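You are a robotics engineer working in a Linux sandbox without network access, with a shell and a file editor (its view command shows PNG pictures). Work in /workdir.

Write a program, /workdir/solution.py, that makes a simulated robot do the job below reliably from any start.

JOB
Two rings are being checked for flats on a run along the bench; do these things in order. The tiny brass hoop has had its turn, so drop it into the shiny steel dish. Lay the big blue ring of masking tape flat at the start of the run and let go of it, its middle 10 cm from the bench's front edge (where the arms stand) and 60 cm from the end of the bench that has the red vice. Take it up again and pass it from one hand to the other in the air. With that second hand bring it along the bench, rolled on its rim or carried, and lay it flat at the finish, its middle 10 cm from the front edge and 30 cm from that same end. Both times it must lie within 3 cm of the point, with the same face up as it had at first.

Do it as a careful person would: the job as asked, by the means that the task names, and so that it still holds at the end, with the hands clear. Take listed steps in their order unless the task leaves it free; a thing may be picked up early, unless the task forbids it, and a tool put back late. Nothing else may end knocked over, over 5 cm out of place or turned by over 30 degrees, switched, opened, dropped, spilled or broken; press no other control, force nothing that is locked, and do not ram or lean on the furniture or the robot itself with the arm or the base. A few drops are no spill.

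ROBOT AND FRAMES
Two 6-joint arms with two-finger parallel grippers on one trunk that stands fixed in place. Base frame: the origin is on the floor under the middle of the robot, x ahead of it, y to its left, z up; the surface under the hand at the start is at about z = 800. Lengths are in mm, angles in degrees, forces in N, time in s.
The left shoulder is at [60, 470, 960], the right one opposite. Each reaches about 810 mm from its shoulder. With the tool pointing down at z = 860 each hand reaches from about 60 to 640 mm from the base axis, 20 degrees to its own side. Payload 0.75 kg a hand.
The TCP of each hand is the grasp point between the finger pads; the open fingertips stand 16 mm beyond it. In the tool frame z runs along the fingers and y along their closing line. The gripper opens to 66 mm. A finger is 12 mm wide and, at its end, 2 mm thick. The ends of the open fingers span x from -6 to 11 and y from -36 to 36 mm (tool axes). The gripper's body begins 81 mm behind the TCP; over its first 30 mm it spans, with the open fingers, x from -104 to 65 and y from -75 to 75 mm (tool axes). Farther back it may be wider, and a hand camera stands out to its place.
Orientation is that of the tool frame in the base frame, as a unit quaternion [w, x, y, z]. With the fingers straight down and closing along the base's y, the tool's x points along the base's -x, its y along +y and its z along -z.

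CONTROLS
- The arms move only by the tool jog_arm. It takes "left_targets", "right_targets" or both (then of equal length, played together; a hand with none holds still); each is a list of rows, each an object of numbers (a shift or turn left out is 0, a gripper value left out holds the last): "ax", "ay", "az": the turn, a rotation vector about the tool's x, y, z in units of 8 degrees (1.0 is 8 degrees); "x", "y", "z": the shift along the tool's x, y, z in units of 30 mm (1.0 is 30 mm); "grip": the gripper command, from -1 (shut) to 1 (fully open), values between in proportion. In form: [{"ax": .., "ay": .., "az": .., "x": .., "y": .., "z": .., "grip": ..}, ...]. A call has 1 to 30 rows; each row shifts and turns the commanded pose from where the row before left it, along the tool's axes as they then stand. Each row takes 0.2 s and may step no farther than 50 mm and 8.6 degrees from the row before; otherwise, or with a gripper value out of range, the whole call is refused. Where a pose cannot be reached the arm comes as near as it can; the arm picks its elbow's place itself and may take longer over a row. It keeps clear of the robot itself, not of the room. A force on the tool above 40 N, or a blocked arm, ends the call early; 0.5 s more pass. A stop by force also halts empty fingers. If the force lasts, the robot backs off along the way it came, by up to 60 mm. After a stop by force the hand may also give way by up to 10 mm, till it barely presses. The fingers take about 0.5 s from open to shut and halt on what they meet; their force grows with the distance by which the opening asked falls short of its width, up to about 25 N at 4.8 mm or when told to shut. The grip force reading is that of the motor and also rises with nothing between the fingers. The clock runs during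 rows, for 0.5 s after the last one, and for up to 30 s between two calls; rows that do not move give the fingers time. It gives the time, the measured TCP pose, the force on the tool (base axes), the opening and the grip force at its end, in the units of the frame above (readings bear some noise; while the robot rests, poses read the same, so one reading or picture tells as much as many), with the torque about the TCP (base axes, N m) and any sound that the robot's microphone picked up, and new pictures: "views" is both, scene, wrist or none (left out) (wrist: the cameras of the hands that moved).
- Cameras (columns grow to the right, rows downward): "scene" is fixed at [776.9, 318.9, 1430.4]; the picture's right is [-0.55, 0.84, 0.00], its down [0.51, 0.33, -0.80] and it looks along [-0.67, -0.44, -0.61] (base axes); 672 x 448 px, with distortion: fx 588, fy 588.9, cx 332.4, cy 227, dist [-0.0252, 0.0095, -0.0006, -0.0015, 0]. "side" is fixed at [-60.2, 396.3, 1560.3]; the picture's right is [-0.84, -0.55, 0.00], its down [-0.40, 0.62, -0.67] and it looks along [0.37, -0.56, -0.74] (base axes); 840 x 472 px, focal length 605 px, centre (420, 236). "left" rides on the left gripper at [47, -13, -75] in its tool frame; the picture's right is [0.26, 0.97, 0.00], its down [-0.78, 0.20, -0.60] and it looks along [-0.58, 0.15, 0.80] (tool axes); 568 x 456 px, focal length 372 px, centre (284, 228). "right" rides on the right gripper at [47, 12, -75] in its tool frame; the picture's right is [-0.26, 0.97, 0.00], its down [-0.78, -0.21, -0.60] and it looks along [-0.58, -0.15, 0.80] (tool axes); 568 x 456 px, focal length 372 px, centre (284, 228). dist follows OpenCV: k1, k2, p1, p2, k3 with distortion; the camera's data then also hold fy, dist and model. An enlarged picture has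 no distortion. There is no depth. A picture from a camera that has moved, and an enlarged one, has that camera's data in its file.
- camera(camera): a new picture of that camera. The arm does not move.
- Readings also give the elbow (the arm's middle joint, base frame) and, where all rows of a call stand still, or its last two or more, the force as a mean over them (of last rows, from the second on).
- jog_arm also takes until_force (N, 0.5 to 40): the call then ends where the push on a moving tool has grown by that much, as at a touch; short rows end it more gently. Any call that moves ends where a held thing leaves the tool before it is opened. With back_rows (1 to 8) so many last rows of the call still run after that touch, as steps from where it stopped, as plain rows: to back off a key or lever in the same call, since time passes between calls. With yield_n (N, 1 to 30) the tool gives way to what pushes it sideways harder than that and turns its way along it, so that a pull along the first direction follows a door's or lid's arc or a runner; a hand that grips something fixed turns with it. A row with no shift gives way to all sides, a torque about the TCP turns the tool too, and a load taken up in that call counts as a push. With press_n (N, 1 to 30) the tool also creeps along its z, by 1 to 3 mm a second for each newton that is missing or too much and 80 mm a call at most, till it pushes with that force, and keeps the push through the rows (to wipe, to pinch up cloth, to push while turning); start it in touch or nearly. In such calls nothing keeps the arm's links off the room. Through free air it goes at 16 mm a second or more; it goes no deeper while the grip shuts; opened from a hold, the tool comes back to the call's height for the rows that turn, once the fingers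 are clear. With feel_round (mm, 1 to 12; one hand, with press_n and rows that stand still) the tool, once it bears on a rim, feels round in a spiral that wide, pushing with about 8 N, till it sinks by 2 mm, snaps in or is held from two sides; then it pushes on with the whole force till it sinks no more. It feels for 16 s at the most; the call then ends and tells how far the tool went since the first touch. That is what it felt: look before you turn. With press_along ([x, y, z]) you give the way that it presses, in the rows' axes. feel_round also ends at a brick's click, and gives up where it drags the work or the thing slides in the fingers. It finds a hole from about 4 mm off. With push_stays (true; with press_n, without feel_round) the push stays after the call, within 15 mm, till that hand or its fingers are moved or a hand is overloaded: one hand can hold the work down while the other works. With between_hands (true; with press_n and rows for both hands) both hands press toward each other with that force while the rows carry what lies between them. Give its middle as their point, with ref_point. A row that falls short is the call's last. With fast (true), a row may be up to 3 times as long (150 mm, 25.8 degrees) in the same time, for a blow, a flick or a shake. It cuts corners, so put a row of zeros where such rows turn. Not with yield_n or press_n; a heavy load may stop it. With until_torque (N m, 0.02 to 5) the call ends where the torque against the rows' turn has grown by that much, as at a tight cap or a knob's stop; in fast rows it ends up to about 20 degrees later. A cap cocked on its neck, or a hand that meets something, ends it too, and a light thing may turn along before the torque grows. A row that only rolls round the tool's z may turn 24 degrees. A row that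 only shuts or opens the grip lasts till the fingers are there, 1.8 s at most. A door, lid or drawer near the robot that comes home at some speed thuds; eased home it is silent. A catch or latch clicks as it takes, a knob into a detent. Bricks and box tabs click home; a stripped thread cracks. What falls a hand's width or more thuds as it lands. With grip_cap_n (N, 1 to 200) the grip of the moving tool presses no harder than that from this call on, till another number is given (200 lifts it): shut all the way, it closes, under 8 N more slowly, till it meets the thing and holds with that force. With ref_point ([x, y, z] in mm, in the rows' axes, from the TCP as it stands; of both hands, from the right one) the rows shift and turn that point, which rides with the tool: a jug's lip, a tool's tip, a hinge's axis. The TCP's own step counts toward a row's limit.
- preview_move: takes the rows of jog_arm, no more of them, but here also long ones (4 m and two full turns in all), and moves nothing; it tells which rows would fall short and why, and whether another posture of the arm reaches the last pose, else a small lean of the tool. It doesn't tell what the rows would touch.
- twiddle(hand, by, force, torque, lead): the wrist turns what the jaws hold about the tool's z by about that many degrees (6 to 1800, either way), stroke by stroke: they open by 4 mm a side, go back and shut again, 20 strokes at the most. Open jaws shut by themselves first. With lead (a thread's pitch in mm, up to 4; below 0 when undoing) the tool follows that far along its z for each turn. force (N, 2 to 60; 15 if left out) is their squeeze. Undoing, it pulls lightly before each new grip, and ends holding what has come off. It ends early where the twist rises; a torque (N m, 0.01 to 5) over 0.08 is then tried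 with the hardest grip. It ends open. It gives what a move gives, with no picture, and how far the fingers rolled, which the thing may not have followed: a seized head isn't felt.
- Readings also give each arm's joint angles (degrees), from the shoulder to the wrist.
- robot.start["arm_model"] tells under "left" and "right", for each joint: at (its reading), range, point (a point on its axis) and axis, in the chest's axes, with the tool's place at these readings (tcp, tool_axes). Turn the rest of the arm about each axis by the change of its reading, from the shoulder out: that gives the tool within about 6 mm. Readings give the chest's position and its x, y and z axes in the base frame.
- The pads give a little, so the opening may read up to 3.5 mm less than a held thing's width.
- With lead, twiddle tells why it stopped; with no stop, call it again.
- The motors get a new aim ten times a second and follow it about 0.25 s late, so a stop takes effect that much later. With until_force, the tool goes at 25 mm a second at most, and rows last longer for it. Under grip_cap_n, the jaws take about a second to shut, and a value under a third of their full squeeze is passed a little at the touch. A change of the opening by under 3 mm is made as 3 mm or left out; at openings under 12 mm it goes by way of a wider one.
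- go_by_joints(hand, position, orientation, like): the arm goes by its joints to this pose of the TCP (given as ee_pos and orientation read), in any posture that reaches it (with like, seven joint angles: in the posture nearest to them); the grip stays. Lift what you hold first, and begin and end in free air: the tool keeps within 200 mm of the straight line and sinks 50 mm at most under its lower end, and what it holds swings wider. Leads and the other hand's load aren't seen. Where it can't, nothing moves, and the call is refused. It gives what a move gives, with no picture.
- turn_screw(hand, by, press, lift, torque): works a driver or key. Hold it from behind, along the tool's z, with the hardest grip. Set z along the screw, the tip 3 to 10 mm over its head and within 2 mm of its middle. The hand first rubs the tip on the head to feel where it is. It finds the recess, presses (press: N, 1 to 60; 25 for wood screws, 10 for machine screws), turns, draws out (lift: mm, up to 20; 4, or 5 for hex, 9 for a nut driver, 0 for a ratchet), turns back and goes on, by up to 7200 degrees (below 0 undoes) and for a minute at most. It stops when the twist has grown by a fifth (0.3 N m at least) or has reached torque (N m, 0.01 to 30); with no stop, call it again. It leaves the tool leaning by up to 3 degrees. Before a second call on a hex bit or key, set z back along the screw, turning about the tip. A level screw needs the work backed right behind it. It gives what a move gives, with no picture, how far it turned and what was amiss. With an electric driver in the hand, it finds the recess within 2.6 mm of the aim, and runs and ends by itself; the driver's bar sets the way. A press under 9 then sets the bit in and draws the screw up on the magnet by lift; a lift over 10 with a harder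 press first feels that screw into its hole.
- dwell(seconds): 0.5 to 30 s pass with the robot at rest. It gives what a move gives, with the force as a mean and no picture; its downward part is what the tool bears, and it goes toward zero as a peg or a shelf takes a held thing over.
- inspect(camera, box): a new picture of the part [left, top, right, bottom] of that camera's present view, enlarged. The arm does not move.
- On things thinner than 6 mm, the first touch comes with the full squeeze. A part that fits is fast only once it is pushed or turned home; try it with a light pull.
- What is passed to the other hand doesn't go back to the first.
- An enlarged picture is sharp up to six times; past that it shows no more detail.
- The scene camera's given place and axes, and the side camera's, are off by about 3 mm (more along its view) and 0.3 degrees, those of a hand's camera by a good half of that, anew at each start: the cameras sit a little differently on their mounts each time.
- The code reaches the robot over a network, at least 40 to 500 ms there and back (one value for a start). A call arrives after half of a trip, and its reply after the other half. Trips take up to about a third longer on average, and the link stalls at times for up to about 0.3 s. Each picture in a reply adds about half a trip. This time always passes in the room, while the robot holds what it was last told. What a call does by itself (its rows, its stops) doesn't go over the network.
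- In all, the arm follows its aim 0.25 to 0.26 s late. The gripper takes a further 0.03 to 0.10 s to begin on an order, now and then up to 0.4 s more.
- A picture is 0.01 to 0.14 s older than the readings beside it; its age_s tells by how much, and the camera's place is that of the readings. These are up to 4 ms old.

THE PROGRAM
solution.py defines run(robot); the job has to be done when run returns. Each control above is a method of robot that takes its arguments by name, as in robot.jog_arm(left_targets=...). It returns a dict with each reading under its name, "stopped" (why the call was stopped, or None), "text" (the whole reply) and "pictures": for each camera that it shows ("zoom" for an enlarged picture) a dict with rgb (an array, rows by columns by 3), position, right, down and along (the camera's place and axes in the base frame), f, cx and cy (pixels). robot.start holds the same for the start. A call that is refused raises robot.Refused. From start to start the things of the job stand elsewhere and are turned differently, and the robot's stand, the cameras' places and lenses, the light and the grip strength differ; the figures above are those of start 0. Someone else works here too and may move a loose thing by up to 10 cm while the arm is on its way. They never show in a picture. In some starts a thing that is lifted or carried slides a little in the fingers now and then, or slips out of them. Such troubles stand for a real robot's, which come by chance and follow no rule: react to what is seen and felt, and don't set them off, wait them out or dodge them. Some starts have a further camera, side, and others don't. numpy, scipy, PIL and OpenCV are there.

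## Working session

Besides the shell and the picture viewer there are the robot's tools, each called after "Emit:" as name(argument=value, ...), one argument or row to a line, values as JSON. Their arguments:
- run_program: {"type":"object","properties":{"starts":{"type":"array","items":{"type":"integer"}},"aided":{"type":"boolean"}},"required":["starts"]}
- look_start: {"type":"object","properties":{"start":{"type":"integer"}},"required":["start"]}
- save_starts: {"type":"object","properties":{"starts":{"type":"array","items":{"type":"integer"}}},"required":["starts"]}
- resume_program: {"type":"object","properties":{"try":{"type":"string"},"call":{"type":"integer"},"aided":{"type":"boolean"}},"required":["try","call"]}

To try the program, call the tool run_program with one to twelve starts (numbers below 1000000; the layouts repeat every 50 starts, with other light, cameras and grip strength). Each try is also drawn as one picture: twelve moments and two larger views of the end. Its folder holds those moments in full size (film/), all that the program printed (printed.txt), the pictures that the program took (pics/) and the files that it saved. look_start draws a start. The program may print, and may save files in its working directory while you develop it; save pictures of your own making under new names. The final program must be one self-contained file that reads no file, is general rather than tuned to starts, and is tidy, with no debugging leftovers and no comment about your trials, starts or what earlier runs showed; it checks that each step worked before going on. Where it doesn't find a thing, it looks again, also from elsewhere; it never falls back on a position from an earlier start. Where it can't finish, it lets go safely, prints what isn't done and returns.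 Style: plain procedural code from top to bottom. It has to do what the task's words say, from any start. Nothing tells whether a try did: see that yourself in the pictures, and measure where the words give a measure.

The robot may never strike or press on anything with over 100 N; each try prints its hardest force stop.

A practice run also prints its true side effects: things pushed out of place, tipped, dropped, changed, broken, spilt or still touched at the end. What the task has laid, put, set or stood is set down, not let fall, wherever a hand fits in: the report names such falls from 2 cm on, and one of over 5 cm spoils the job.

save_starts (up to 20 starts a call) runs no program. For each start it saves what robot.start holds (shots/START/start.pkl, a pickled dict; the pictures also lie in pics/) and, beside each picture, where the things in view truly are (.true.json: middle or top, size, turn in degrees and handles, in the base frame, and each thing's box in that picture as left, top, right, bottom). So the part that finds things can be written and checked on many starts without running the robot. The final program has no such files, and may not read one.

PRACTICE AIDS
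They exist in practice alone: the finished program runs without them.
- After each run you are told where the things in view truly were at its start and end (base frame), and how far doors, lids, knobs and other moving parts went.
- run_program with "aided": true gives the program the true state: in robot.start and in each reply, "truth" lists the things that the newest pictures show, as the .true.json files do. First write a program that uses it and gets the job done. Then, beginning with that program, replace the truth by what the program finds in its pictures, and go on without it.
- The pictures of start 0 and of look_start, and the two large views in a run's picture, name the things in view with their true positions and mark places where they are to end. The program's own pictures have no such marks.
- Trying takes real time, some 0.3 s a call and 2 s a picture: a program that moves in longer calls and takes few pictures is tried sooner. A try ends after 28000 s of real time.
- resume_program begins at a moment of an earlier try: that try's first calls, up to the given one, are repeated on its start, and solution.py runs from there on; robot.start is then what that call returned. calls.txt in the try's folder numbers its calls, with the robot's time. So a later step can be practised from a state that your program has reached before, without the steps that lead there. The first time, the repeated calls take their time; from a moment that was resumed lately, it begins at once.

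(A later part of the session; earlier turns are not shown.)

```bash
cd /workdir && wc -l src/*.py && cat src/10_head.py src/20_arms.py
```

```text
  109 src/10_head.py
  191 src/20_arms.py
  116 src/30_views.py
   89 src/40_calib.py
  198 src/50_find.py
  194 src/60_plan.py
  457 src/70_job.py
 1354 total
"""Drop the brass hoop into the steel dish, then take the roll of tape along its run.

Lengths are in mm and angles in degrees, in the robot's base frame.  A pose is a pair
(point, rotation matrix); poses of a hand are those of the true hand, not of its reading.
"""
from contextlib import suppress
from types import SimpleNamespace

import cv2
import numpy as np
from scipy.optimize import least_squares

BENCH_Z = 800.0
UP = np.array([0.0, 0.0, 1.0])
DOWN = np.diag([-1.0, 1.0, -1.0])
JOINTS = [0, 1, 3, 4, 5, 6]
SIDES = {"left": 1, "right": -1}

# The job: the two points, and how far beside one the roll may be aimed to spare the dish.
FROM_FRONT, START_FROM_END, FINISH_FROM_END, LEEWAY = 100.0, 600.0, 300.0, 15.0

# The things.
ROLL_OUTER, ROLL_BLUE, ROLL_INNER, ROLL_HEIGHT = 55.8, 41.0, 38.0, 25.0
DISH_RADIUS, DISH_FLOOR, DISH_HEIGHT = 51.5, 10.0, 29.0
HOOP_RADIUS, HOOP_HEIGHT = 6.0, 2.0
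ROLL_TO_DISH = ROLL_OUTER + DISH_RADIUS + 6

# The bench is clear this far back from its front edge; the robot's own platform ends at this x.
CLEAR_DEPTH, PLATFORM_X = 270.0, 165.0

# In the tool's frame: the middle of the fingertips, and the point that is set on the roll's wall.
TIP, PINCH = np.array([2.5, 0.0, 16.7]), np.array([2.5, 0.0, 6.0])

# The openings on the way to a thing, and the way back from a grip.
HOOP_OPENING, ROLL_OPENING, BACK_OFF = 30.0, 44.0, 55.0

# The heights at which things are carried over the bare bench, and over the dish.
CARRY_HEIGHT, OVER_DISH = 42.0, 60.0

# How far both hands lean apart while the roll passes between them.
PASSING_LEAN = 35.0

# The part of the bench's plane that is mapped, at 1 mm a pixel.
MAP_X, MAP_Y = np.arange(150.0, 700.0), np.arange(-480.0, 520.0)

# Where the left hand looks at the bench to calibrate, as (x, y, height, heading, lean); the right one mirrors it.
CALIBRATION_POSES = [(270, 170, 200, -35, 0), (300, 100, 120, -50, 0), (300, 60, 140, 0, 15),
                     (310, 130, 160, 90, 35), (420, 300, 160, 0, 0)]

# How far the command has to lead each joint against its friction, going down and going up.
USUAL_LEAD = np.array([[-0.15, -1.25, -0.5, -0.3, -0.3, -0.15], [0.15, 0.65, 0.3, 0.15, 0.2, 0.2]])

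# How far off the readings may be.  An arm: six joints, its foot, its hand.
ARM_SPREAD = np.array([0.8, 0.4, 0.4, 3.0, 3.0, 3.0, 8.0, 8.0, 6.0, 0.7, 0.7, 1.0])
CAMERA_SPREAD = np.array([3.0, 3.0, 3.0, 0.25, 0.25, 0.25])


class Failed(Exception):
    """A step of the job could not be done."""


# ---------------------------------------------------------------- geometry

def turn(vector):
    """The rotation matrix of a rotation vector."""
    return cv2.Rodrigues(np.radians(np.asarray(vector, float)))[0]


def turn_of(matrix):
    """The rotation vector of a rotation matrix."""
    return np.degrees(cv2.Rodrigues(np.ascontiguousarray(matrix))[0].ravel())


def length(vector):
    return np.linalg.norm(vector, axis=-1)


def unit(vector):
    return vector / np.maximum(length(vector), 1e-9)[..., None]


def level(angle):
    """Level unit vectors at these angles from the base's x."""
    angle = np.radians(angle)
    return np.stack([np.cos(angle), np.sin(angle), 0 * angle], -1)


def above(point, height):
    """The point at this height over the bench."""
    return np.array([point[0], point[1], BENCH_Z + height])


def tipped(axis):
    """The smallest rotation that takes the upright to this axis."""
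    normal = np.cross(UP, axis)
    return turn(unit(normal) * np.degrees(np.arctan2(length(normal), axis[2])))


def facing(heading, lean=0.0):
    """A hand that points down, looks along the heading and leans its body that way."""
    return turn(UP * heading) @ DOWN @ turn([0, lean, 0])


def heading_of(arm, rotation):
    """The heading of a hand, wound into the range that this arm's wrist allows."""
    upright = tipped(-rotation[:, 2]).T @ rotation
    middle = -40 * arm.sign
    return (np.degrees(np.arctan2(-upright[1, 0], -upright[0, 0])) - middle + 180) % 360 - 180 + middle


# ---------------------------------------------------------------- the arms

def make_arm(start, name):
    model = start["arm_model"][name]
    chest, axes = np.array(start["chest position"]), np.array(start["chest axes"])
    left, _, right = np.linalg.svd(np.array(model["tool_axes"]) @ axes)
    arm = SimpleNamespace(
        name=name, sign=SIDES[name], parked=False,
        zero=np.array(model["at"])[JOINTS],
        limits=np.array(model["range"])[JOINTS],
        points=np.array(model["point"])[JOINTS] @ axes + chest,
        axes=unit(np.array(model["axis"])[JOINTS] @ axes),
        tcp=np.array(model["tcp"]) @ axes + chest,
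        tool=(left @ right).T, lead=USUAL_LEAD,
        # Errors of the readings: six joints, the arm's foot, the hand; and the camera on the hand.
        error=np.zeros(12), mount=np.zeros(3))
    arm.joints = arm.zero
    arm.aim = chain(arm, arm.zero)[:2]
    return arm


def chain(arm, joints):
    """The tool's pose at these joint angles, and its Jacobian."""
    rotation, shift = np.eye(3), np.zeros(3)
    points, axes = np.empty((6, 3)), np.empty((6, 3))
    for k in range(6):
        points[k], axes[k] = rotation @ arm.points[k] + shift, rotation @ arm.axes[k]
        rotation = rotation @ turn(arm.axes[k] * (joints[k] - arm.zero[k]))
        shift = points[k] - rotation @ arm.points[k]
    tcp = rotation @ arm.tcp + shift
    return tcp, rotation @ arm.tool, np.hstack([np.radians(np.cross(axes, tcp - points)), axes]).T


def solve(arm, point, rotation, joints):
    """The joint angles of a pose of the chain, sought from the given ones, or None."""
    for _ in range(30):
        tcp, tool, jacobian = chain(arm, joints)
        miss = np.r_[point - tcp, turn_of(rotation @ tool.T)]
        if np.abs(miss).max() < 0.02:
            return joints
        step = np.linalg.solve(jacobian.T @ jacobian + 1e-4 * np.eye(6), jacobian.T @ miss)
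        joints = joints + step * min(1.0, 20.0 / np.abs(step).max())
    return None


def hand_pose(arm):
    """Where the hand truly is."""
    tcp, tool, _ = chain(arm, arm.joints + arm.error[:6])
    return tcp + arm.error[6:9] + tool @ arm.error[9:], tool


def readings_for(arm, point, rotation, near):
    """The joint readings at which the hand truly has this pose, or None."""
    tcp = point - arm.error[6:9] - rotation @ arm.error[9:]
    joints = solve(arm, tcp, rotation, near + arm.error[:6])
    return None if joints is None else joints - arm.error[:6]


def is_at(arm, point):
    return length(hand_pose(arm)[0] - point) < 10


def take_readings(job, reply):
    job.reply = reply
    for arm in job.arms.values():
        w, *vector = reply[arm.name + "_orientation"]
        rotation = turn(unit(np.array(vector)) * 2 * np.degrees(np.arctan2(length(vector), w)))
        joints = np.array(reply[arm.name + "_joint angles"])[JOINTS]
        finer = solve(arm, np.array(reply[arm.name + "_ee_pos"]), rotation, joints)
        arm.joints = finer if finer is not None and np.abs(finer - joints).max() < 0.6 else joints
        arm.opening = reply[arm.name + "_opening"]


def jog(job, arm, rows, **options):
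    """Play rows on one arm; False if the robot ended them early."""
    for first in range(0, len(rows), 30):
        reply = job.robot.jog_arm(**{arm.name + "_targets": rows[first:first + 30]}, **options)
        take_readings(job, reply)
        if reply["stopped"] or "out of reach" in reply["text"]:
            arm.aim = chain(arm, arm.joints)[:2]
            return False
    return True


def joint_path(arm, point, rotation, pace):
    """Joint readings, one a row, along a straight and eased way to the pose, or None."""
    here, now = hand_pose(arm)
    tilts = [turn_of(tipped(-matrix[:, 2])) for matrix in (now, rotation)]
    headings = [heading_of(arm, matrix) for matrix in (now, rotation)]
    swing = np.hypot(length(tilts[1] - tilts[0]), headings[1] - headings[0])
    count = int(np.pi / 2 * max(length(point - here), 4.0 * swing) / pace) + 2
    path = [arm.joints]
    for part in (1 - np.cos(np.pi * np.arange(1, count + 1) / count)) / 2:
        between = turn(tilts[0] + part * (tilts[1] - tilts[0])) @ facing(np.interp(part, [0, 1], headings))
        path.append(readings_for(arm, here + part * (point - here), between, path[-1]))
        if path[-1] is None:
            return None


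def move(job, arm, point, rotation, pace=24.0, free=True):
    """Move the hand straight to a pose, leading each joint by its friction.

    In free air, what a joint still lacks at the end is added to its lead; far away, half of that holds.
    """
    path = joint_path(arm, point, rotation, pace)
    if path is None:
        raise Failed(f"the {arm.name} hand cannot reach {np.round(point)}")
    if length(point - hand_pose(arm)[0]) > 90:
        arm.lead = (arm.lead + USUAL_LEAD) / 2
    arm.parked, rows = False, []
    for before, joints in zip(path, path[1:]):
        rising = np.clip(0.5 + (joints - before) / (0.2 / len(path)), 0, 1)
        aim = chain(arm, joints + (1 - rising) * arm.lead[0] + rising * arm.lead[1])[:2]
        shift = arm.aim[1].T @ (aim[0] - arm.aim[0]) / 30
        swing = turn_of(arm.aim[1].T @ aim[1]) / 8
        parts = int(max(length(shift) / 1.5, length(swing))) + 1
        for k in range(parts):
            step = np.r_[turn(swing * 8 * k / parts).T @ shift, swing] / parts
            rows.append(dict(zip(("x", "y", "z", "ax", "ay", "az"), step.tolist())))
        arm.aim = aim
    done = jog(job, arm, rows + [{}, {}])
    if done and free:
        lacking = np.clip(path[-1] - arm.joints, -1.0, 1.0)
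        arm.lead = np.clip(arm.lead + lacking * np.clip([1.5 - 1.5 * rising, 1.5 * rising], 0, 1), -3.5, 3.5)
        arm.lead = np.sort(arm.lead, axis=0)
    return done


def settle(job, arm, point, rotation, within=1.2, pace=24.0):
    """Move to a pose in free air and correct until the hand is there; False if a move was stopped."""
    for _ in range(5):
        if not move(job, arm, point, rotation, pace):
            return False
        here, now = hand_pose(arm)
        if length(point - here) < within and length(turn_of(rotation @ now.T)) < 0.6 * within:
            break
    return True


def close_in(job, arm, point, rotation, within=1.5):
    """Move slowly to a pose among the things; False if something is in the way."""
    if not move(job, arm, point, rotation, 12.0, free=False):
        return False
    miss = length(point - hand_pose(arm)[0])
    return miss < within or (miss < 7 and settle(job, arm, point, rotation, within))


def set_opening(job, arm, opening, force=200.0):
    """Open the fingers to this width; at 0 they shut, with this force at the most."""
    if opening == 0 or abs(arm.opening - opening) > 2:
        jog(job, arm, [{"grip": opening / 33.0 - 1}, {}, {}, {}], grip_cap_n=force)


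def ease(job, arm, distance):
    """Press less on the bench: raise the command by this much, and give the fingers time."""
    arm.aim = (arm.aim[0] + distance * UP, arm.aim[1])
    jog(job, arm, [dict(zip("xyz", (distance * arm.aim[1][2] / 30).tolist())), {}, {}])


def back_off(job, arm):
    """Draw the hand back along its fingers."""
    here, now = hand_pose(arm)
    move(job, arm, here - BACK_OFF * now[:, 2], now, 16.0, free=False)


def park(job, arm):
    """Take the hand up and to its own side."""
    if not arm.parked:
        go(job, arm, np.array([330.0, 440.0 * arm.sign, BENCH_Z + 220]), facing(-20 * arm.sign), 20.0)
        arm.parked = True


def go(job, arm, point, rotation, within=2.0):
    """Take the hand through free air to a pose: first clear of the things, and nearer to its shoulder if need be."""
    for _ in range(3):
        if hand_pose(arm)[0][2] < BENCH_Z + 55:
            back_off(job, arm)
    if joint_path(arm, point, rotation, 24.0) is None:
        middle = (hand_pose(arm)[0] + point) / 2
        outward = middle - arm.points[1]
        azimuth = np.degrees(np.arctan2(outward[1], outward[0]))
        move(job, arm, above(arm.points[1] + 430 * level(azimuth), 150), facing(azimuth))
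    return settle(job, arm, point, rotation, within)


def travel(job, arm, point, rotation, within=2.0):
    """Take one hand to a pose over the bench, with the other out of its way."""
    park(job, job.arms["left" if arm.name == "right" else "right"])
    return go(job, arm, point, rotation, within)
```

```bash
cd /workdir && cat src/30_views.py src/40_calib.py
```

```text
# ---------------------------------------------------------------- pictures

def make_view(job, camera, picture):
    """A picture with its camera's reported place; a hand's is kept in the tool's frame."""
    left, _, right = np.linalg.svd([picture["right"], picture["down"], picture["along"]])
    view = SimpleNamespace(camera=camera, rgb=picture["rgb"].astype(np.float32), f=picture["f"],
                           centre=np.array([picture["cx"], picture["cy"]]) - 0.5,
                           origin=np.array(picture["position"], float), axes=left @ right)
    if camera in SIDES:
        view.joints = job.arms[camera].joints
        tcp, tool, _ = chain(job.arms[camera], view.joints)
        view.origin, view.axes = tool.T @ (view.origin - tcp), view.axes @ tool
    return view


def camera_pose(job, view):
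    """Where the camera of a view truly was: its place, and its axes as rows."""
    if view.camera not in SIDES:
        error = job.camera_errors[view.camera]
        return view.origin + error[:3], view.axes @ turn(error[3:]).T
    arm = job.arms[view.camera]
    tcp, tool, _ = chain(arm, view.joints + arm.error[:6])
    return tcp + arm.error[6:9] + tool @ (view.origin + arm.error[9:] + arm.mount), view.axes @ tool.T


def project(job, view, points):
    origin, axes = camera_pose(job, view)
    local = (points - origin) @ axes.T
    return view.centre + view.f * local[..., :2] / np.maximum(local[..., 2:], 1e-3)


def on_plane(job, view, pixels, height=0.0):
    """The points at this height over the bench that the pixels show."""
    origin, axes = camera_pose(job, view)
    rays = (pixels - view.centre) / view.f @ axes[:2] + axes[2]
    return origin + rays * (BENCH_Z + height - origin[2]) / rays[..., 2:]


def colours_at(job, view, points):
    """The colours that a view shows at a table of points; nan outside the picture."""
    pixels = np.clip(project(job, view, points), -9, 9999).astype(np.float32)
    return cv2.remap(view.rgb, pixels, None, cv2.INTER_LINEAR, borderValue=(np.nan,) * 3)


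def flatten(job, view, xs, ys, height=0.0):
    """The view from straight above, on a grid of rows xs and columns ys; nan where not seen."""
    origin, axes = camera_pose(job, view)
    step = xs[1] - xs[0]
    corner = above((xs[0], ys[0]), height) - origin
    lens = np.array([[view.f, 0, view.centre[0]], [0, view.f, view.centre[1]], [0, 0, 1]])
    warp = lens @ axes @ np.array([[0, step, 0], [step, 0, 0], corner]).T
    flat = cv2.warpPerspective(view.rgb, warp, (len(ys), len(xs)), borderValue=(np.nan,) * 3,
                               flags=cv2.INTER_LINEAR | cv2.WARP_INVERSE_MAP)
    flat[warp[2, 0] * np.arange(len(ys)) + warp[2, 1] * np.arange(len(xs))[:, None] + warp[2, 2] < 1] = np.nan
    return flat


def enlarge(job, camera, box):
    reply = job.robot.inspect(camera=camera, box=[int(edge) for edge in box])
    return make_view(job, camera, reply["pictures"]["zoom"])


def look(job, camera, point=None, radius=0.0):
    """A new view, enlarged on a ball round the point if one is given; None if that is out of sight."""
    whole = job.first_views[camera]
    size = np.array(whole.rgb.shape[1::-1])
    if point is None:
        return enlarge(job, camera, [0, 0, *size])
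    origin, axes = camera_pose(job, whole)
    middle = project(job, whole, point)
    span = max(whole.f * radius * length(point - origin) / max((point - origin) @ axes[2], 1) ** 2, size[1] / 12)
    low, high = np.maximum(middle - span, 0), np.minimum(middle + span, size)
    return enlarge(job, camera, [*low, *high]) if (high - low).min() > min(span, size[1] / 2) else None


def glance(job, point, radius):
    """Views of a place from the fixed cameras and from the hands that are at work."""
    cameras = [*job.camera_errors, *(arm.name for arm in job.arms.values() if not arm.parked)]
    views = [look(job, camera) if camera in SIDES else look(job, camera, point, radius) for camera in cameras]
    return [view for view in views if view is not None]


def survey(job, camera):
    """Enlarged views of all that a fixed camera sees of the front of the bench."""
    whole = job.first_views[camera]
    size = np.array(whole.rgb.shape[1::-1])
    pixels = project(job, whole, np.array([above((x, y), 0) for x in range(190, 580, 20) for y in range(-380, 400, 20)]))
    boxes = [(size * 0.32 * [i, j], size * (0.32 * np.array([i, j]) + 0.36)) for i in range(3) for j in range(3)]
    return [enlarge(job, camera, [*low, *high]) for low, high in boxes
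            if ((pixels > low) & (pixels < high)).all(1).sum() > 15]


def join(job, views):
    """One view of the bench from above, put together from views of one fixed camera."""
    rgb = np.full((len(MAP_X), len(MAP_Y), 3), np.nan, np.float32)
    for view in views:
        rgb = np.where(np.isnan(rgb), flatten(job, softened(view), MAP_X, MAP_Y), rgb)
    origin, axes = camera_pose(job, views[0])
    return SimpleNamespace(camera=views[0].camera, rgb=rgb, f=origin[2] - BENCH_Z,
                           centre=np.array([origin[1] - MAP_Y[0], origin[0] - MAP_X[0]]), origin=views[0].origin,
                           axes=np.array([[0, 1, 0], [1, 0, 0], [0, 0, -1]]) @ axes.T @ views[0].axes)


def blur(image, sigma):
    return cv2.GaussianBlur(image, (0, 0), sigma)


def softened(view):
    return SimpleNamespace(**{**vars(view), "rgb": blur(view.rgb, 0.7)})


def is_wood(rgb):
    red, green, blue = np.moveaxis(rgb, -1, 0)
    return (red > 70) & (red > 1.2 * blue) & (green > 0.6 * red) & (green < 0.94 * red)


# ---------------------------------------------------------------- calibration by the wood's grain

def grain(job, view):
    """The grain of the bench as a view shows it on the map, and where it shows bare wood.

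    The first channel holds the streaks, the second what is left without them: that tells
    the place along the streaks.
    """
    flat = np.nan_to_num(flatten(job, view, MAP_X, MAP_Y))
    wood = cv2.erode(is_wood(blur(flat, 1.0)).astype(np.float32), np.ones((5, 5)))
    shade = np.log(flat.sum(-1) + 30) * wood
    streaks = (blur(shade, 0.8) / (blur(wood, 0.8) + 1e-6) - blur(shade, 4) / (blur(wood, 4) + 1e-6)) * wood
    specks = (streaks - cv2.blur(streaks, (21, 1)) / (cv2.blur(wood, (21, 1)) + 1e-3)) * wood
    channels = [part / (np.sqrt(blur(part * part, 6) / (blur(wood, 6) + 1e-3)) + 0.001) for part in (streaks, specks)]
    return np.dstack(channels), cv2.blur(wood, (41, 41)) * wood > 0.6


def match(job, view, sheet, reach):
    """A link between a view and a fixed camera's sheet: pairs of pixels that show the same grain."""
    features, bare = grain(job, view)
    origin = camera_pose(job, view)[0]
    padded = np.pad(sheet.features, ((reach[0],) * 2, (reach[1],) * 2, (0, 0)))
    pitch = 14 if view.camera in SIDES else 24
    pairs = []
    for row, column in np.argwhere((bare & sheet.bare)[20:-20:pitch, 20:-20:pitch]) * pitch:
        place = above((MAP_X[row + 20], MAP_Y[column + 20]), 0)
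        if view.camera in SIDES and length(place - origin) > 2 * (origin[2] - BENCH_Z):
            continue
        score = cv2.matchTemplate(padded[row:row + 41 + 2 * reach[0], column:column + 41 + 2 * reach[1]],
                                  features[row:row + 41, column:column + 41], cv2.TM_CCORR_NORMED)
        pairs.append([place, place + np.r_[peak_of(score) - reach, 0]])
    pairs = np.reshape(pairs, (-1, 2, 3))
    return SimpleNamespace(view=view, sheet=sheet, here=project(job, view, pairs[:, 0]),
                           there=project(job, sheet, pairs[:, 1]))


def peak_of(score):
    """The place of a table's highest value, to a fraction of a cell."""
    row, column = np.unravel_index(np.argmax(score), score.shape)
    place = np.array([row, column], float)
    for k, line in enumerate((score[max(row - 1, 0):row + 2, column], score[row, max(column - 1, 0):column + 2])):
        if len(line) == 3:
            place[k] += 0.5 * (line[0] - line[2]) / (line[0] - 2 * line[1] + line[2] - 1e-9)
    return place


def misfit(job, link):
    return (on_plane(job, link.view, link.here) - on_plane(job, link.sheet, link.there))[:, :2]


def adjust(job, links, cameras, scales):
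    """Fit the errors of the named cameras and arms so that linked pixels meet on the bench."""
    errors = [job.arms[name].error if name in SIDES else job.camera_errors[name] for name in cameras]
    spreads = np.concatenate([ARM_SPREAD if name in SIDES else CAMERA_SPREAD for name in cameras])

    def residuals(values, scale):
        for error, part in zip(errors, np.split(values * spreads, np.cumsum([len(e) for e in errors]))):
            error[:] = part
        gaps = np.concatenate([misfit(job, link) * [1.0, 0.5] for link in links]).ravel()
        return np.r_[np.sign(gaps) * np.sqrt(np.log1p((gaps / scale) ** 2)) * 0.3, values]

    values = np.concatenate(errors) / spreads
    for scale in scales:
        values = least_squares(residuals, values, args=(scale,), max_nfev=15, ftol=1e-4).x
    residuals(values, 1.0)


def refresh(job):
    for sheet in job.sheets:
        sheet.features, sheet.bare = grain(job, sheet)


def register(job, view, sheets, guesses):
    """Links of a view with the sheets, sought from each guess of its camera's errors in turn."""
    error = job.arms[view.camera].error if view.camera in SIDES else job.camera_errors[view.camera]
    before = error.copy()
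    known = [link for link in job.links if link.view.camera == view.camera]
    for guess in guesses:
        error[:] = guess
        for reach, scales in (((30, 30), (8, 3, 1)), ((10, 30), (2, 0.7)), ((8, 12), (0.7, 0.4))):
            links = [match(job, view, sheet, reach) for sheet in sheets]
            adjust(job, known + links, [view.camera], scales)
        agree = np.concatenate([length(misfit(job, link)) < 1.5 for link in links])
        if agree.sum() > max(30, 0.4 * len(agree)):
            return links
    error[:] = before
    return []
```

```bash
cd /workdir && cat src/50_find.py src/60_plan.py
```

```text
# ---------------------------------------------------------------- finding things in pictures

def measure_mount(arm, views):
    """Tell from the dark, open fingers in a hand's views how its camera sits on the hand."""
    brightest = blur(np.max([view.rgb.sum(-1) for view in views], axis=0), 0.8)
    dark = (brightest < 0.55 * np.median(brightest[:100])).astype(np.uint8)
    pixels = np.argwhere(cv2.morphologyEx(dark, cv2.MORPH_OPEN, np.ones((2, 2))))[:, ::-1]
    view = views[0]

    def seen(points, mount):
        local = (points - view.origin - mount) @ view.axes.T
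        return view.centre + view.f * local[:, :2] / local[:, 2:]

    corners = np.array([[7.5, -33.6, 16.7], [7.5, 33.6, 16.7]])
    found = []
    for expected, beyond in zip(seen(corners, 0), seen(corners + [[2, 2, 0], [2, -2, 0]], 0)):
        near = pixels[length(pixels - expected) < 35]
        if len(near):
            found.append(near[np.argmax(near @ (beyond - expected))])
    if len(found) == 2:
        fit = least_squares(lambda mount: np.r_[(seen(corners, mount) - found).ravel(), mount / 3], np.zeros(3))
        if fit.cost < 20:
            arm.mount = fit.x


def find_edge(job, views, outward):
    """A point and the outward normal of the innermost long line where the wood ends, or None."""
    xs, ys = np.arange(100.0, 520.0), np.arange(-800.0, 800.0)
    stride = np.round(level(outward)[:2]).astype(int)
    steps = []
    for view in views:
        flat = blur(flatten(job, view, xs, ys), 0.8)
        shade = np.log(flat.sum(-1) + 30)
        inner, outer = (np.roll(shade, stride * k, (0, 1)) for k in (2, -2))
        fall = np.nan_to_num(inner - outer)
        steepest = (fall >= np.roll(fall, stride, (0, 1))) & (fall > np.roll(fall, -stride, (0, 1)))
        lasting = np.roll(shade, stride * 5, (0, 1)) - np.roll(shade, -stride * 5, (0, 1)) > 0.15
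        rows, columns = np.nonzero(steepest & lasting & (fall > 0.15) & np.roll(is_wood(flat), stride * 5, (0, 1)))
        steps.append(np.stack([xs[rows], ys[columns]], -1))
    steps = np.concatenate(steps)
    lines = []
    for normal in level(outward + np.arange(-6.0, 6.1, 0.2))[:, :2]:
        votes = np.convolve(np.histogram(steps @ normal, np.arange(-900, 900))[0], np.ones(3), "same")
        lines += [(votes[k], k - 899.5, normal) for k in np.nonzero(votes > 90)[0]]
    if not lines:
        return None
    middle = np.mean([camera_pose(job, view)[0][:2] for view in views], axis=0)
    lines = [line for line in lines if line[0] > 0.5 * max(line[0] for line in lines)]
    innermost = min(offset - middle @ normal for _, offset, normal in lines)
    _, offset, normal = max((line for line in lines if line[1] - middle @ line[2] < innermost + 8), key=lambda line: line[0])
    steps = steps[np.abs(steps @ normal - offset) < 2]
    across = np.linalg.svd(steps - steps.mean(0), full_matrices=False)[2][1]
    return above(steps.mean(0), 0), np.r_[across * np.sign(across @ normal), 0]


def vice_side(job, views):
    """The side, 1 for left and -1 for right, on which the big red vice stands; None if it is not seen."""
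    xs, ys = np.arange(400.0, 900.0, 3), np.arange(-600.0, 600.0, 3)
    flats = [flatten(job, view, xs, ys, 30) for view in views]
    red = np.any([flat[..., 0] > np.maximum(50, 2.2 * flat[..., 1:].max(-1)) for flat in flats], axis=0)
    solid = cv2.morphologyEx(red.astype(np.uint8), cv2.MORPH_OPEN, np.ones((7, 7)))
    more_on_left = 9 * (solid * np.sign(ys)).sum()
    print('vice', more_on_left, 9 * solid.sum())
    return np.sign(more_on_left) if abs(more_on_left) > 2500 else None


def blueness(rgb):
    rest = rgb[..., :2].max(-1)
    return (rgb[..., 2] - rest) / (rgb[..., 2] + rest + 40)


def band(inner, outer, step):
    """A filter that takes the mean between two radii, on a grid of this step."""
    reach = np.arange(-int(outer / step), int(outer / step) + 1) * step
    radius = np.hypot(reach, reach[:, None])
    inside = ((radius >= inner) & (radius <= outer)).astype(np.float32)
    return inside / inside.sum()


def filtered(image, kernel):
    return cv2.filter2D(np.nan_to_num(image.astype(np.float32)), -1, kernel, borderType=cv2.BORDER_CONSTANT)


def fit_roll(job, views, centre, axis):
    """The roll's pose, as its middle and its upper axis, fitted to the outline of its blue; or None."""
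    origins, rays = [], []
    for view in views:
        shade = blueness(blur(view.rgb, 0.8))
        blue = (shade > 0).astype(np.uint8) & cv2.dilate((shade > 0.08).astype(np.uint8), np.ones((7, 7)))
        outline = (cv2.morphologyEx(blue, cv2.MORPH_GRADIENT, np.ones((3, 3))) > 0) & (cv2.dilate(blur(view.rgb[..., 0] - view.rgb[..., 2], 0.8), np.ones((5, 5))) > 25)
        origin, axes = camera_pose(job, view)
        seen = unit((np.argwhere(outline)[:, ::-1] - view.centre) / view.f @ axes[:2] + axes[2])
        seen = seen[length(np.cross(seen, centre - origin)) < ROLL_OUTER + 35]
        rays.append(seen[::len(seen) // 300 + 1])
        origins.append(np.tile(origin, (len(rays[-1]), 1)))
    origins, rays = np.concatenate(origins), np.concatenate(rays)
    if len(rays) < 80:
        return None

    def gaps(values):
        frame = turn([values[3], values[4], 0]) @ tipped(axis)
        start, way = (origins - centre - values[:3]) @ frame, rays @ frame
        top, bottom = ((side * ROLL_HEIGHT / 2 - start[:, 2]) / np.minimum(way[:, 2], -0.05) for side in (1, -1))
        nearest = np.clip(-(start * way)[:, :2].sum(1) / ((way[:, :2] ** 2).sum(1) + 1e-9), top, bottom)
        outer = length((start + nearest[:, None] * way)[:, :2]) - ROLL_OUTER
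        inner = length((start + top[:, None] * way)[:, :2]) - ROLL_BLUE
        return np.where(np.abs(outer) < np.abs(inner), outer, inner)

    def residuals(values, scale):
        return np.r_[np.sign(gaps(values)) * np.sqrt(np.log1p((gaps(values) / scale) ** 2)), values / 10]

    values = np.zeros(5)
    for scale in (8.0, 3.0, 1.0):
        values = least_squares(residuals, values, args=(scale,), max_nfev=30).x
    if np.mean(np.abs(gaps(values)) < 1.5) < 0.65:
        return None
    return centre + values[:3], turn([values[3], values[4], 0]) @ axis


def roll_score(flat, step):
    """How much each place of a view from above looks like the middle of a big blue ring."""
    blue = blueness(flat) > 0.08
    ring = filtered(blue, band(ROLL_BLUE + 1, ROLL_OUTER - 1, step)) - filtered(blue, band(0, ROLL_INNER, step))
    return 5 * np.maximum(ring, 0) ** 2


def roundness(flat, inner, outer, step, faint):
    """For each place, how far the edges between two radii run round it; fainter edges count less."""
    ring = band(inner, outer, step)
    reach = np.arange(len(ring), dtype=np.float32) - len(ring) // 2
    double = 2 * np.arctan2(reach, reach[:, None])
    along, across = np.gradient(np.log(flat + 20), axis=(0, 1))
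    energy = blur((along ** 2 + across ** 2).sum(-1), 1.0) + faint ** 2
    return (filtered((along ** 2 - across ** 2).sum(-1) / energy, ring * np.cos(double))
            + filtered(2 * (along * across).sum(-1) / energy, ring * np.sin(double)))


def warmth(flat):
    return (flat[..., 0] - flat[..., 2]) / (flat[..., 0] + flat[..., 2] + 20)


def dish_score(flat, step):
    """How much each place looks like the middle of a round rim that is greyer inside than outside."""
    disc, around = band(0, DISH_RADIUS - 3, step), band(DISH_RADIUS + 3, DISH_RADIUS + 12, step)
    lit = (flat[..., 0] > 60) & (blueness(flat) < 0.08)
    inside, outside = (filtered(lit * warmth(flat), part) / np.maximum(filtered(lit, part), 0.3) for part in (disc, around))
    steel = np.clip((outside - inside) / 0.09, 0, 1) * np.clip(filtered(lit, disc) / 0.5, 0, 1)
    return np.maximum(roundness(flat, DISH_RADIUS - 1.5, DISH_RADIUS + 1.5, step, 0.05) - 0.2, 0) * steel


def hoop_score(flat, step):
    """How much each place looks like the middle of a small ring."""
    return np.maximum(roundness(flat, HOOP_RADIUS - 1.8, HOOP_RADIUS + 1.8, step, 0.03) - 0.3, 0)


def brass_score(flat, step):
    """How much each place looks like the middle of a small ring that is yellower than the steel under it."""
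    ring, inside, outside = (filtered(warmth(flat), band(inner, outer, step)) for inner, outer in ((5, 7), (0, 3), (9, 11)))
    return hoop_score(flat, step) * np.clip((ring - np.maximum(inside, outside)) / 0.03, 0, 1)


# For each thing: its score, the height of what is seen, the reach of the score, and the step of its grid.
LOOKS = {"roll": (roll_score, ROLL_HEIGHT, 60, 2.0), "dish": (dish_score, DISH_HEIGHT, 65, 1.5),
         "hoop": (hoop_score, HOOP_HEIGHT, 12, 0.6), "hoop in dish": (brass_score, DISH_FLOOR + HOOP_HEIGHT, 12, 0.6)}


def best_place(job, name, views, point, radius):
    """The best score of a thing within this radius of the point, and the place that has it."""
    score_of, height, reach, step = LOOKS[name]
    xs, ys = (np.arange(point[k] - radius - reach, point[k] + radius + reach, step) for k in (0, 1))
    xs = xs[xs > PLATFORM_X - reach]

    def distance(place):
        return np.hypot(xs[:, None] - place[0], ys - place[1])

    score = sum(score_of(blur(flatten(job, softened(view), xs, ys, height), 0.6), step) for view in views)
    score *= distance(point) < radius
    if name == "hoop":
        score *= distance(job.places["dish"]) > DISH_RADIUS - 3
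    return score.max(), above(np.array([xs[0], ys[0]]) + step * peak_of(score), 0)


def find(job, name, views, point, radius, least=0.3):
    """Note where a thing lies, if the views show it within this radius of the point."""
    score, place = best_place(job, name, views, point, radius)
    print('find', name, round(score, 2), place)
    if score < least:
        return False
    if name == "roll":
        fitted = fit_roll(job, views, above(place, ROLL_HEIGHT / 2), UP)
        if fitted is None:
            return False
        place, job.roll_axis = fitted
        if job.roll_axis[2] > 0.997:
            place, job.roll_axis = above(place, ROLL_HEIGHT / 2), UP
    job.places[name] = place
    return True


# ---------------------------------------------------------------- choosing poses

def on_bench(job, from_front, from_end):
    return job.corner + np.multiply.outer(from_front, job.inward) + np.multiply.outer(from_end, job.along)


def apart(points, place):
    """The level distance between places."""
    return length((points - place)[..., :2])


def free_spot(job, point, size, others):
    """The clear place nearest to the point for a thing of this radius; others are (place, distance) to keep."""
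    spots = above(point, 0) + (np.arange(0.0, 200.0)[:, None, None] * level(np.arange(0, 360, 5))).reshape(-1, 3)
    depth = (spots - job.corner) @ job.inward
    free = (depth > size + 10) & (depth < CLEAR_DEPTH + 20 - size)
    for place, distance in others:
        free &= apart(spots, place) >= distance
    return spots[np.argmax(free)]


def crowding(job, point, rotation, opening, carrying):
    """How near the hand comes to the bench and to things: 0 if it is well clear, infinite if it touches."""
    fingers = [TIP + [edge * (5 + 0.2 * back), side * (opening / 2 + outer * (2 + 0.42 * back)), -back]
               for back in range(0, 80, 8) for edge in (-1, 1) for side in (-1, 1) for outer in (0, 1)]
    body = [(x, y, -81) for x in (-25, 35) for y in range(-75, 76, 25)]
    body += [(x, y, z) for x, z in ((-104, -94), (-70, -81), (65, -75)) for y in (-30, 0, 30)]
    points = point + np.r_[fingers, body] @ rotation.T
    height = points[:, 2] - BENCH_Z
    gaps = [height[len(fingers):] - 5,
            np.maximum(points[:, 0] - PLATFORM_X, height - 35),
            np.maximum(CLEAR_DEPTH + 25 - (points - job.corner) @ job.inward, height - 25)]
    walls = {"dish": (DISH_RADIUS - 6, DISH_RADIUS + 1, DISH_HEIGHT), "roll": (ROLL_INNER, ROLL_OUTER, ROLL_HEIGHT)}
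    for name, (inner, outer, top) in walls.items():
        if name in job.places and name != carrying:
            radius = apart(points, job.places[name])
            gaps.append(np.max([inner - radius, radius - outer, height - top], axis=0))
    gap = np.concatenate(gaps).min()
    return np.inf if gap < 2 else 4 * max(1 - gap / 20, 0) ** 2


def strain(arm, point, rotation):
    """How near a pose is to the arm's limits: 0 if it is easy, infinite if it is beyond them.

    A nearly straight elbow costs much, as the joints' friction then reads as a force that stops the arm.
    """
    outward = point - arm.points[1]
    azimuth = np.degrees(np.arctan2(outward[1], outward[0]))
    near = np.array([-arm.sign * azimuth, 25, 90, 0, 60, arm.sign * (heading_of(arm, rotation) - azimuth)])
    joints = readings_for(arm, point, rotation, near)
    if joints is None:
        return np.inf
    elbow, wrist = joints[2], joints[4]
    spare = min((joints - arm.limits[:, 0]).min() - 6, (arm.limits[:, 1] - joints).min() - 6, elbow - 30, wrist - 14)
    return np.inf if spare < 0 else max(1 - spare / 30, 0) ** 2 + max(52 - elbow, 0) ** 2 / 70


def option(arm, point, rotation, cost, **more):
    """A pose to choose from, with the pose from which the hand comes to it."""
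    return SimpleNamespace(**{"arm": arm, "point": point, "rotation": rotation, "cost": cost,
                              "before": point - BACK_OFF * rotation[:, 2], **more})


def choose(job, options, opening, carrying=None, sequel=lambda chosen: 0.0):
    """The option of least cost in all, with that of its sequel; None if none is possible."""
    for each in options:
        each.cost += crowding(job, each.point, each.rotation, opening, carrying)
    best = None
    for each in sorted(options, key=lambda each: each.cost):
        limit = best.cost if best else np.inf
        if each.cost >= limit:
            break
        each.cost += max(strain(each.arm, point, each.rotation) for point in (each.point, each.before))
        if each.cost < limit:
            each.cost += sequel(each)
        if each.cost < limit:
            best = each
    return best


def twist(arm, heading):
    """A small cost for turning a hand away from where it looks now."""
    return abs(heading_of(arm, facing(heading)) - heading_of(arm, hand_pose(arm)[1])) / 400


# ---------------------------------------------------------------- looking for things

def look_down_on(job, point, heading=0.0):
    """Aim the camera of an empty hand at a place, along the heading if it can; gives that hand, or None."""
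    options = []
    for arm in job.arms.values():
        camera = job.first_views[arm.name]
        for turned in range(-90, 91, 15):
            for lean in (20, 0):
                rotation = facing(heading + turned, lean)
                place = above(point, 0) - rotation @ (camera.origin + 230 * camera.axes[2])
                options.append(option(arm, place, rotation, abs(turned) / 200 - lean / 100 + 0.3 * arm.parked, before=place))
    chosen = choose(job, [each for each in options if not (job.held and job.held.arm is each.arm)], 66.0)
    if chosen is None:
        return None
    travel(job, chosen.arm, chosen.point, chosen.rotation, 20.0)
    set_opening(job, chosen.arm, 66.0)
    return chosen.arm


def seek(job, name):
    """Find a thing: near where it was last seen, then with the arms aside, then with the hands' cameras."""
    last = job.places.get(name)
    if last is not None and find(job, name, glance(job, last, 160), last, 120):
        return
    for arm in job.arms.values():
        park(job, arm)
    middle = on_bench(job, 130.0, 480.0)
    views = [view for camera in job.camera_errors for view in survey(job, camera)]
    spots = [on_bench(job, depth, distance) for distance in range(180, 850, 110) for depth in (60.0, 190.0)]
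    for spot in sorted(spots, key=lambda spot: apart(spot, middle if last is None else last)):
        if find(job, name, views, middle, 400, 0.7):
            return
        arm = look_down_on(job, spot)
        if arm:
            views.append(look(job, arm.name))
    if not find(job, name, views, middle, 400):
        raise Failed(f"the {name} is nowhere to be seen")


def hand_views(job, arm, poses):
    """Views from a hand at poses given as (x, y, height, heading, lean) for the left one."""
    views = []
    for x, y, height, heading, lean in poses:
        travel(job, arm, above((x, y * arm.sign), height), facing(heading * arm.sign, lean), 30.0)
        views.append(look(job, arm.name))
    return views


def calibrate(job):
    """Bring both arms and all cameras into one frame; gives all the views that this took."""
    for arm in job.arms.values():
        park(job, arm)
    tiles = [survey(job, camera) for camera in job.camera_errors]
    job.sheets = [join(job, views) for views in tiles if views]
    refresh(job)
    for sheet in job.sheets[1:]:
        job.links += register(job, sheet, job.sheets[:1], [np.zeros(6)])
    if job.links:
        adjust(job, job.links, list(job.camera_errors), (0.4,))
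        refresh(job)
    seen = [view for views in tiles for view in views]
    guesses = [np.zeros(12), *(5 * sign * np.eye(12)[joint] for joint in (3, 4, 5) for sign in (1, -1))]
    for arm in job.arms.values():
        linked = 0
        for shift in (0, 70):
            views = hand_views(job, arm, [(x + shift, *rest) for x, *rest in CALIBRATION_POSES])
            measure_mount(arm, views)
            for view in views:
                links = register(job, softened(view), job.sheets, [arm.error.copy()] if linked else guesses)
                job.links += links
                linked += bool(links)
            seen += views
            if linked >= 3:
                break
        if linked < 2:
            raise Failed(f"the {arm.name} hand's camera does not recognise the bench")
    adjust(job, job.links, [*job.camera_errors, *SIDES], (0.4, 0.4))
    return seen


def get_bearings(job):
    """Calibrate, find the corner of the bench at the vice, and find the three things."""
    views = calibrate(job)
    side = vice_side(job, views)
    for arm in job.arms.values():
        if side is None:
            views += hand_views(job, arm, [(480, 420, 180, 0, 0), (460, 200, 180, 20, 0)])
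            side = vice_side(job, views)
    if side is None:
        raise Failed("the red vice is nowhere to be seen")
    job.second, job.first = sorted(job.arms.values(), key=lambda arm: -side * arm.sign)
    for x, y in ((330, 360), (400, 460), (300, 260), (380, 600)):
        views += hand_views(job, job.second, [(x, y, 180, 90, 10)])
        steep = [view for view in views if view.camera in SIDES and camera_pose(job, view)[1][2, 2] < -0.87]
        front, end = find_edge(job, steep, 180), find_edge(job, views[-1:], 90 * side)
        if front and end:
            break
    else:
        raise Failed("the edges of the bench are nowhere to be seen")
    job.inward, job.along = -front[1], np.cross(UP, front[1]) * side
    job.corner = front[0] + job.along * (job.along @ (end[0] - front[0]))
    job.start, job.finish = (on_bench(job, FROM_FRONT, distance) for distance in (START_FROM_END, FINISH_FROM_END))
    print('corner', job.corner, job.along, [a.error for a in job.arms.values()], [a.mount for a in job.arms.values()])
    for name in ("dish", "roll", "hoop"):
        if not find(job, name, views, on_bench(job, 130.0, 480.0), 400, 0.7):
            seek(job, name)
```

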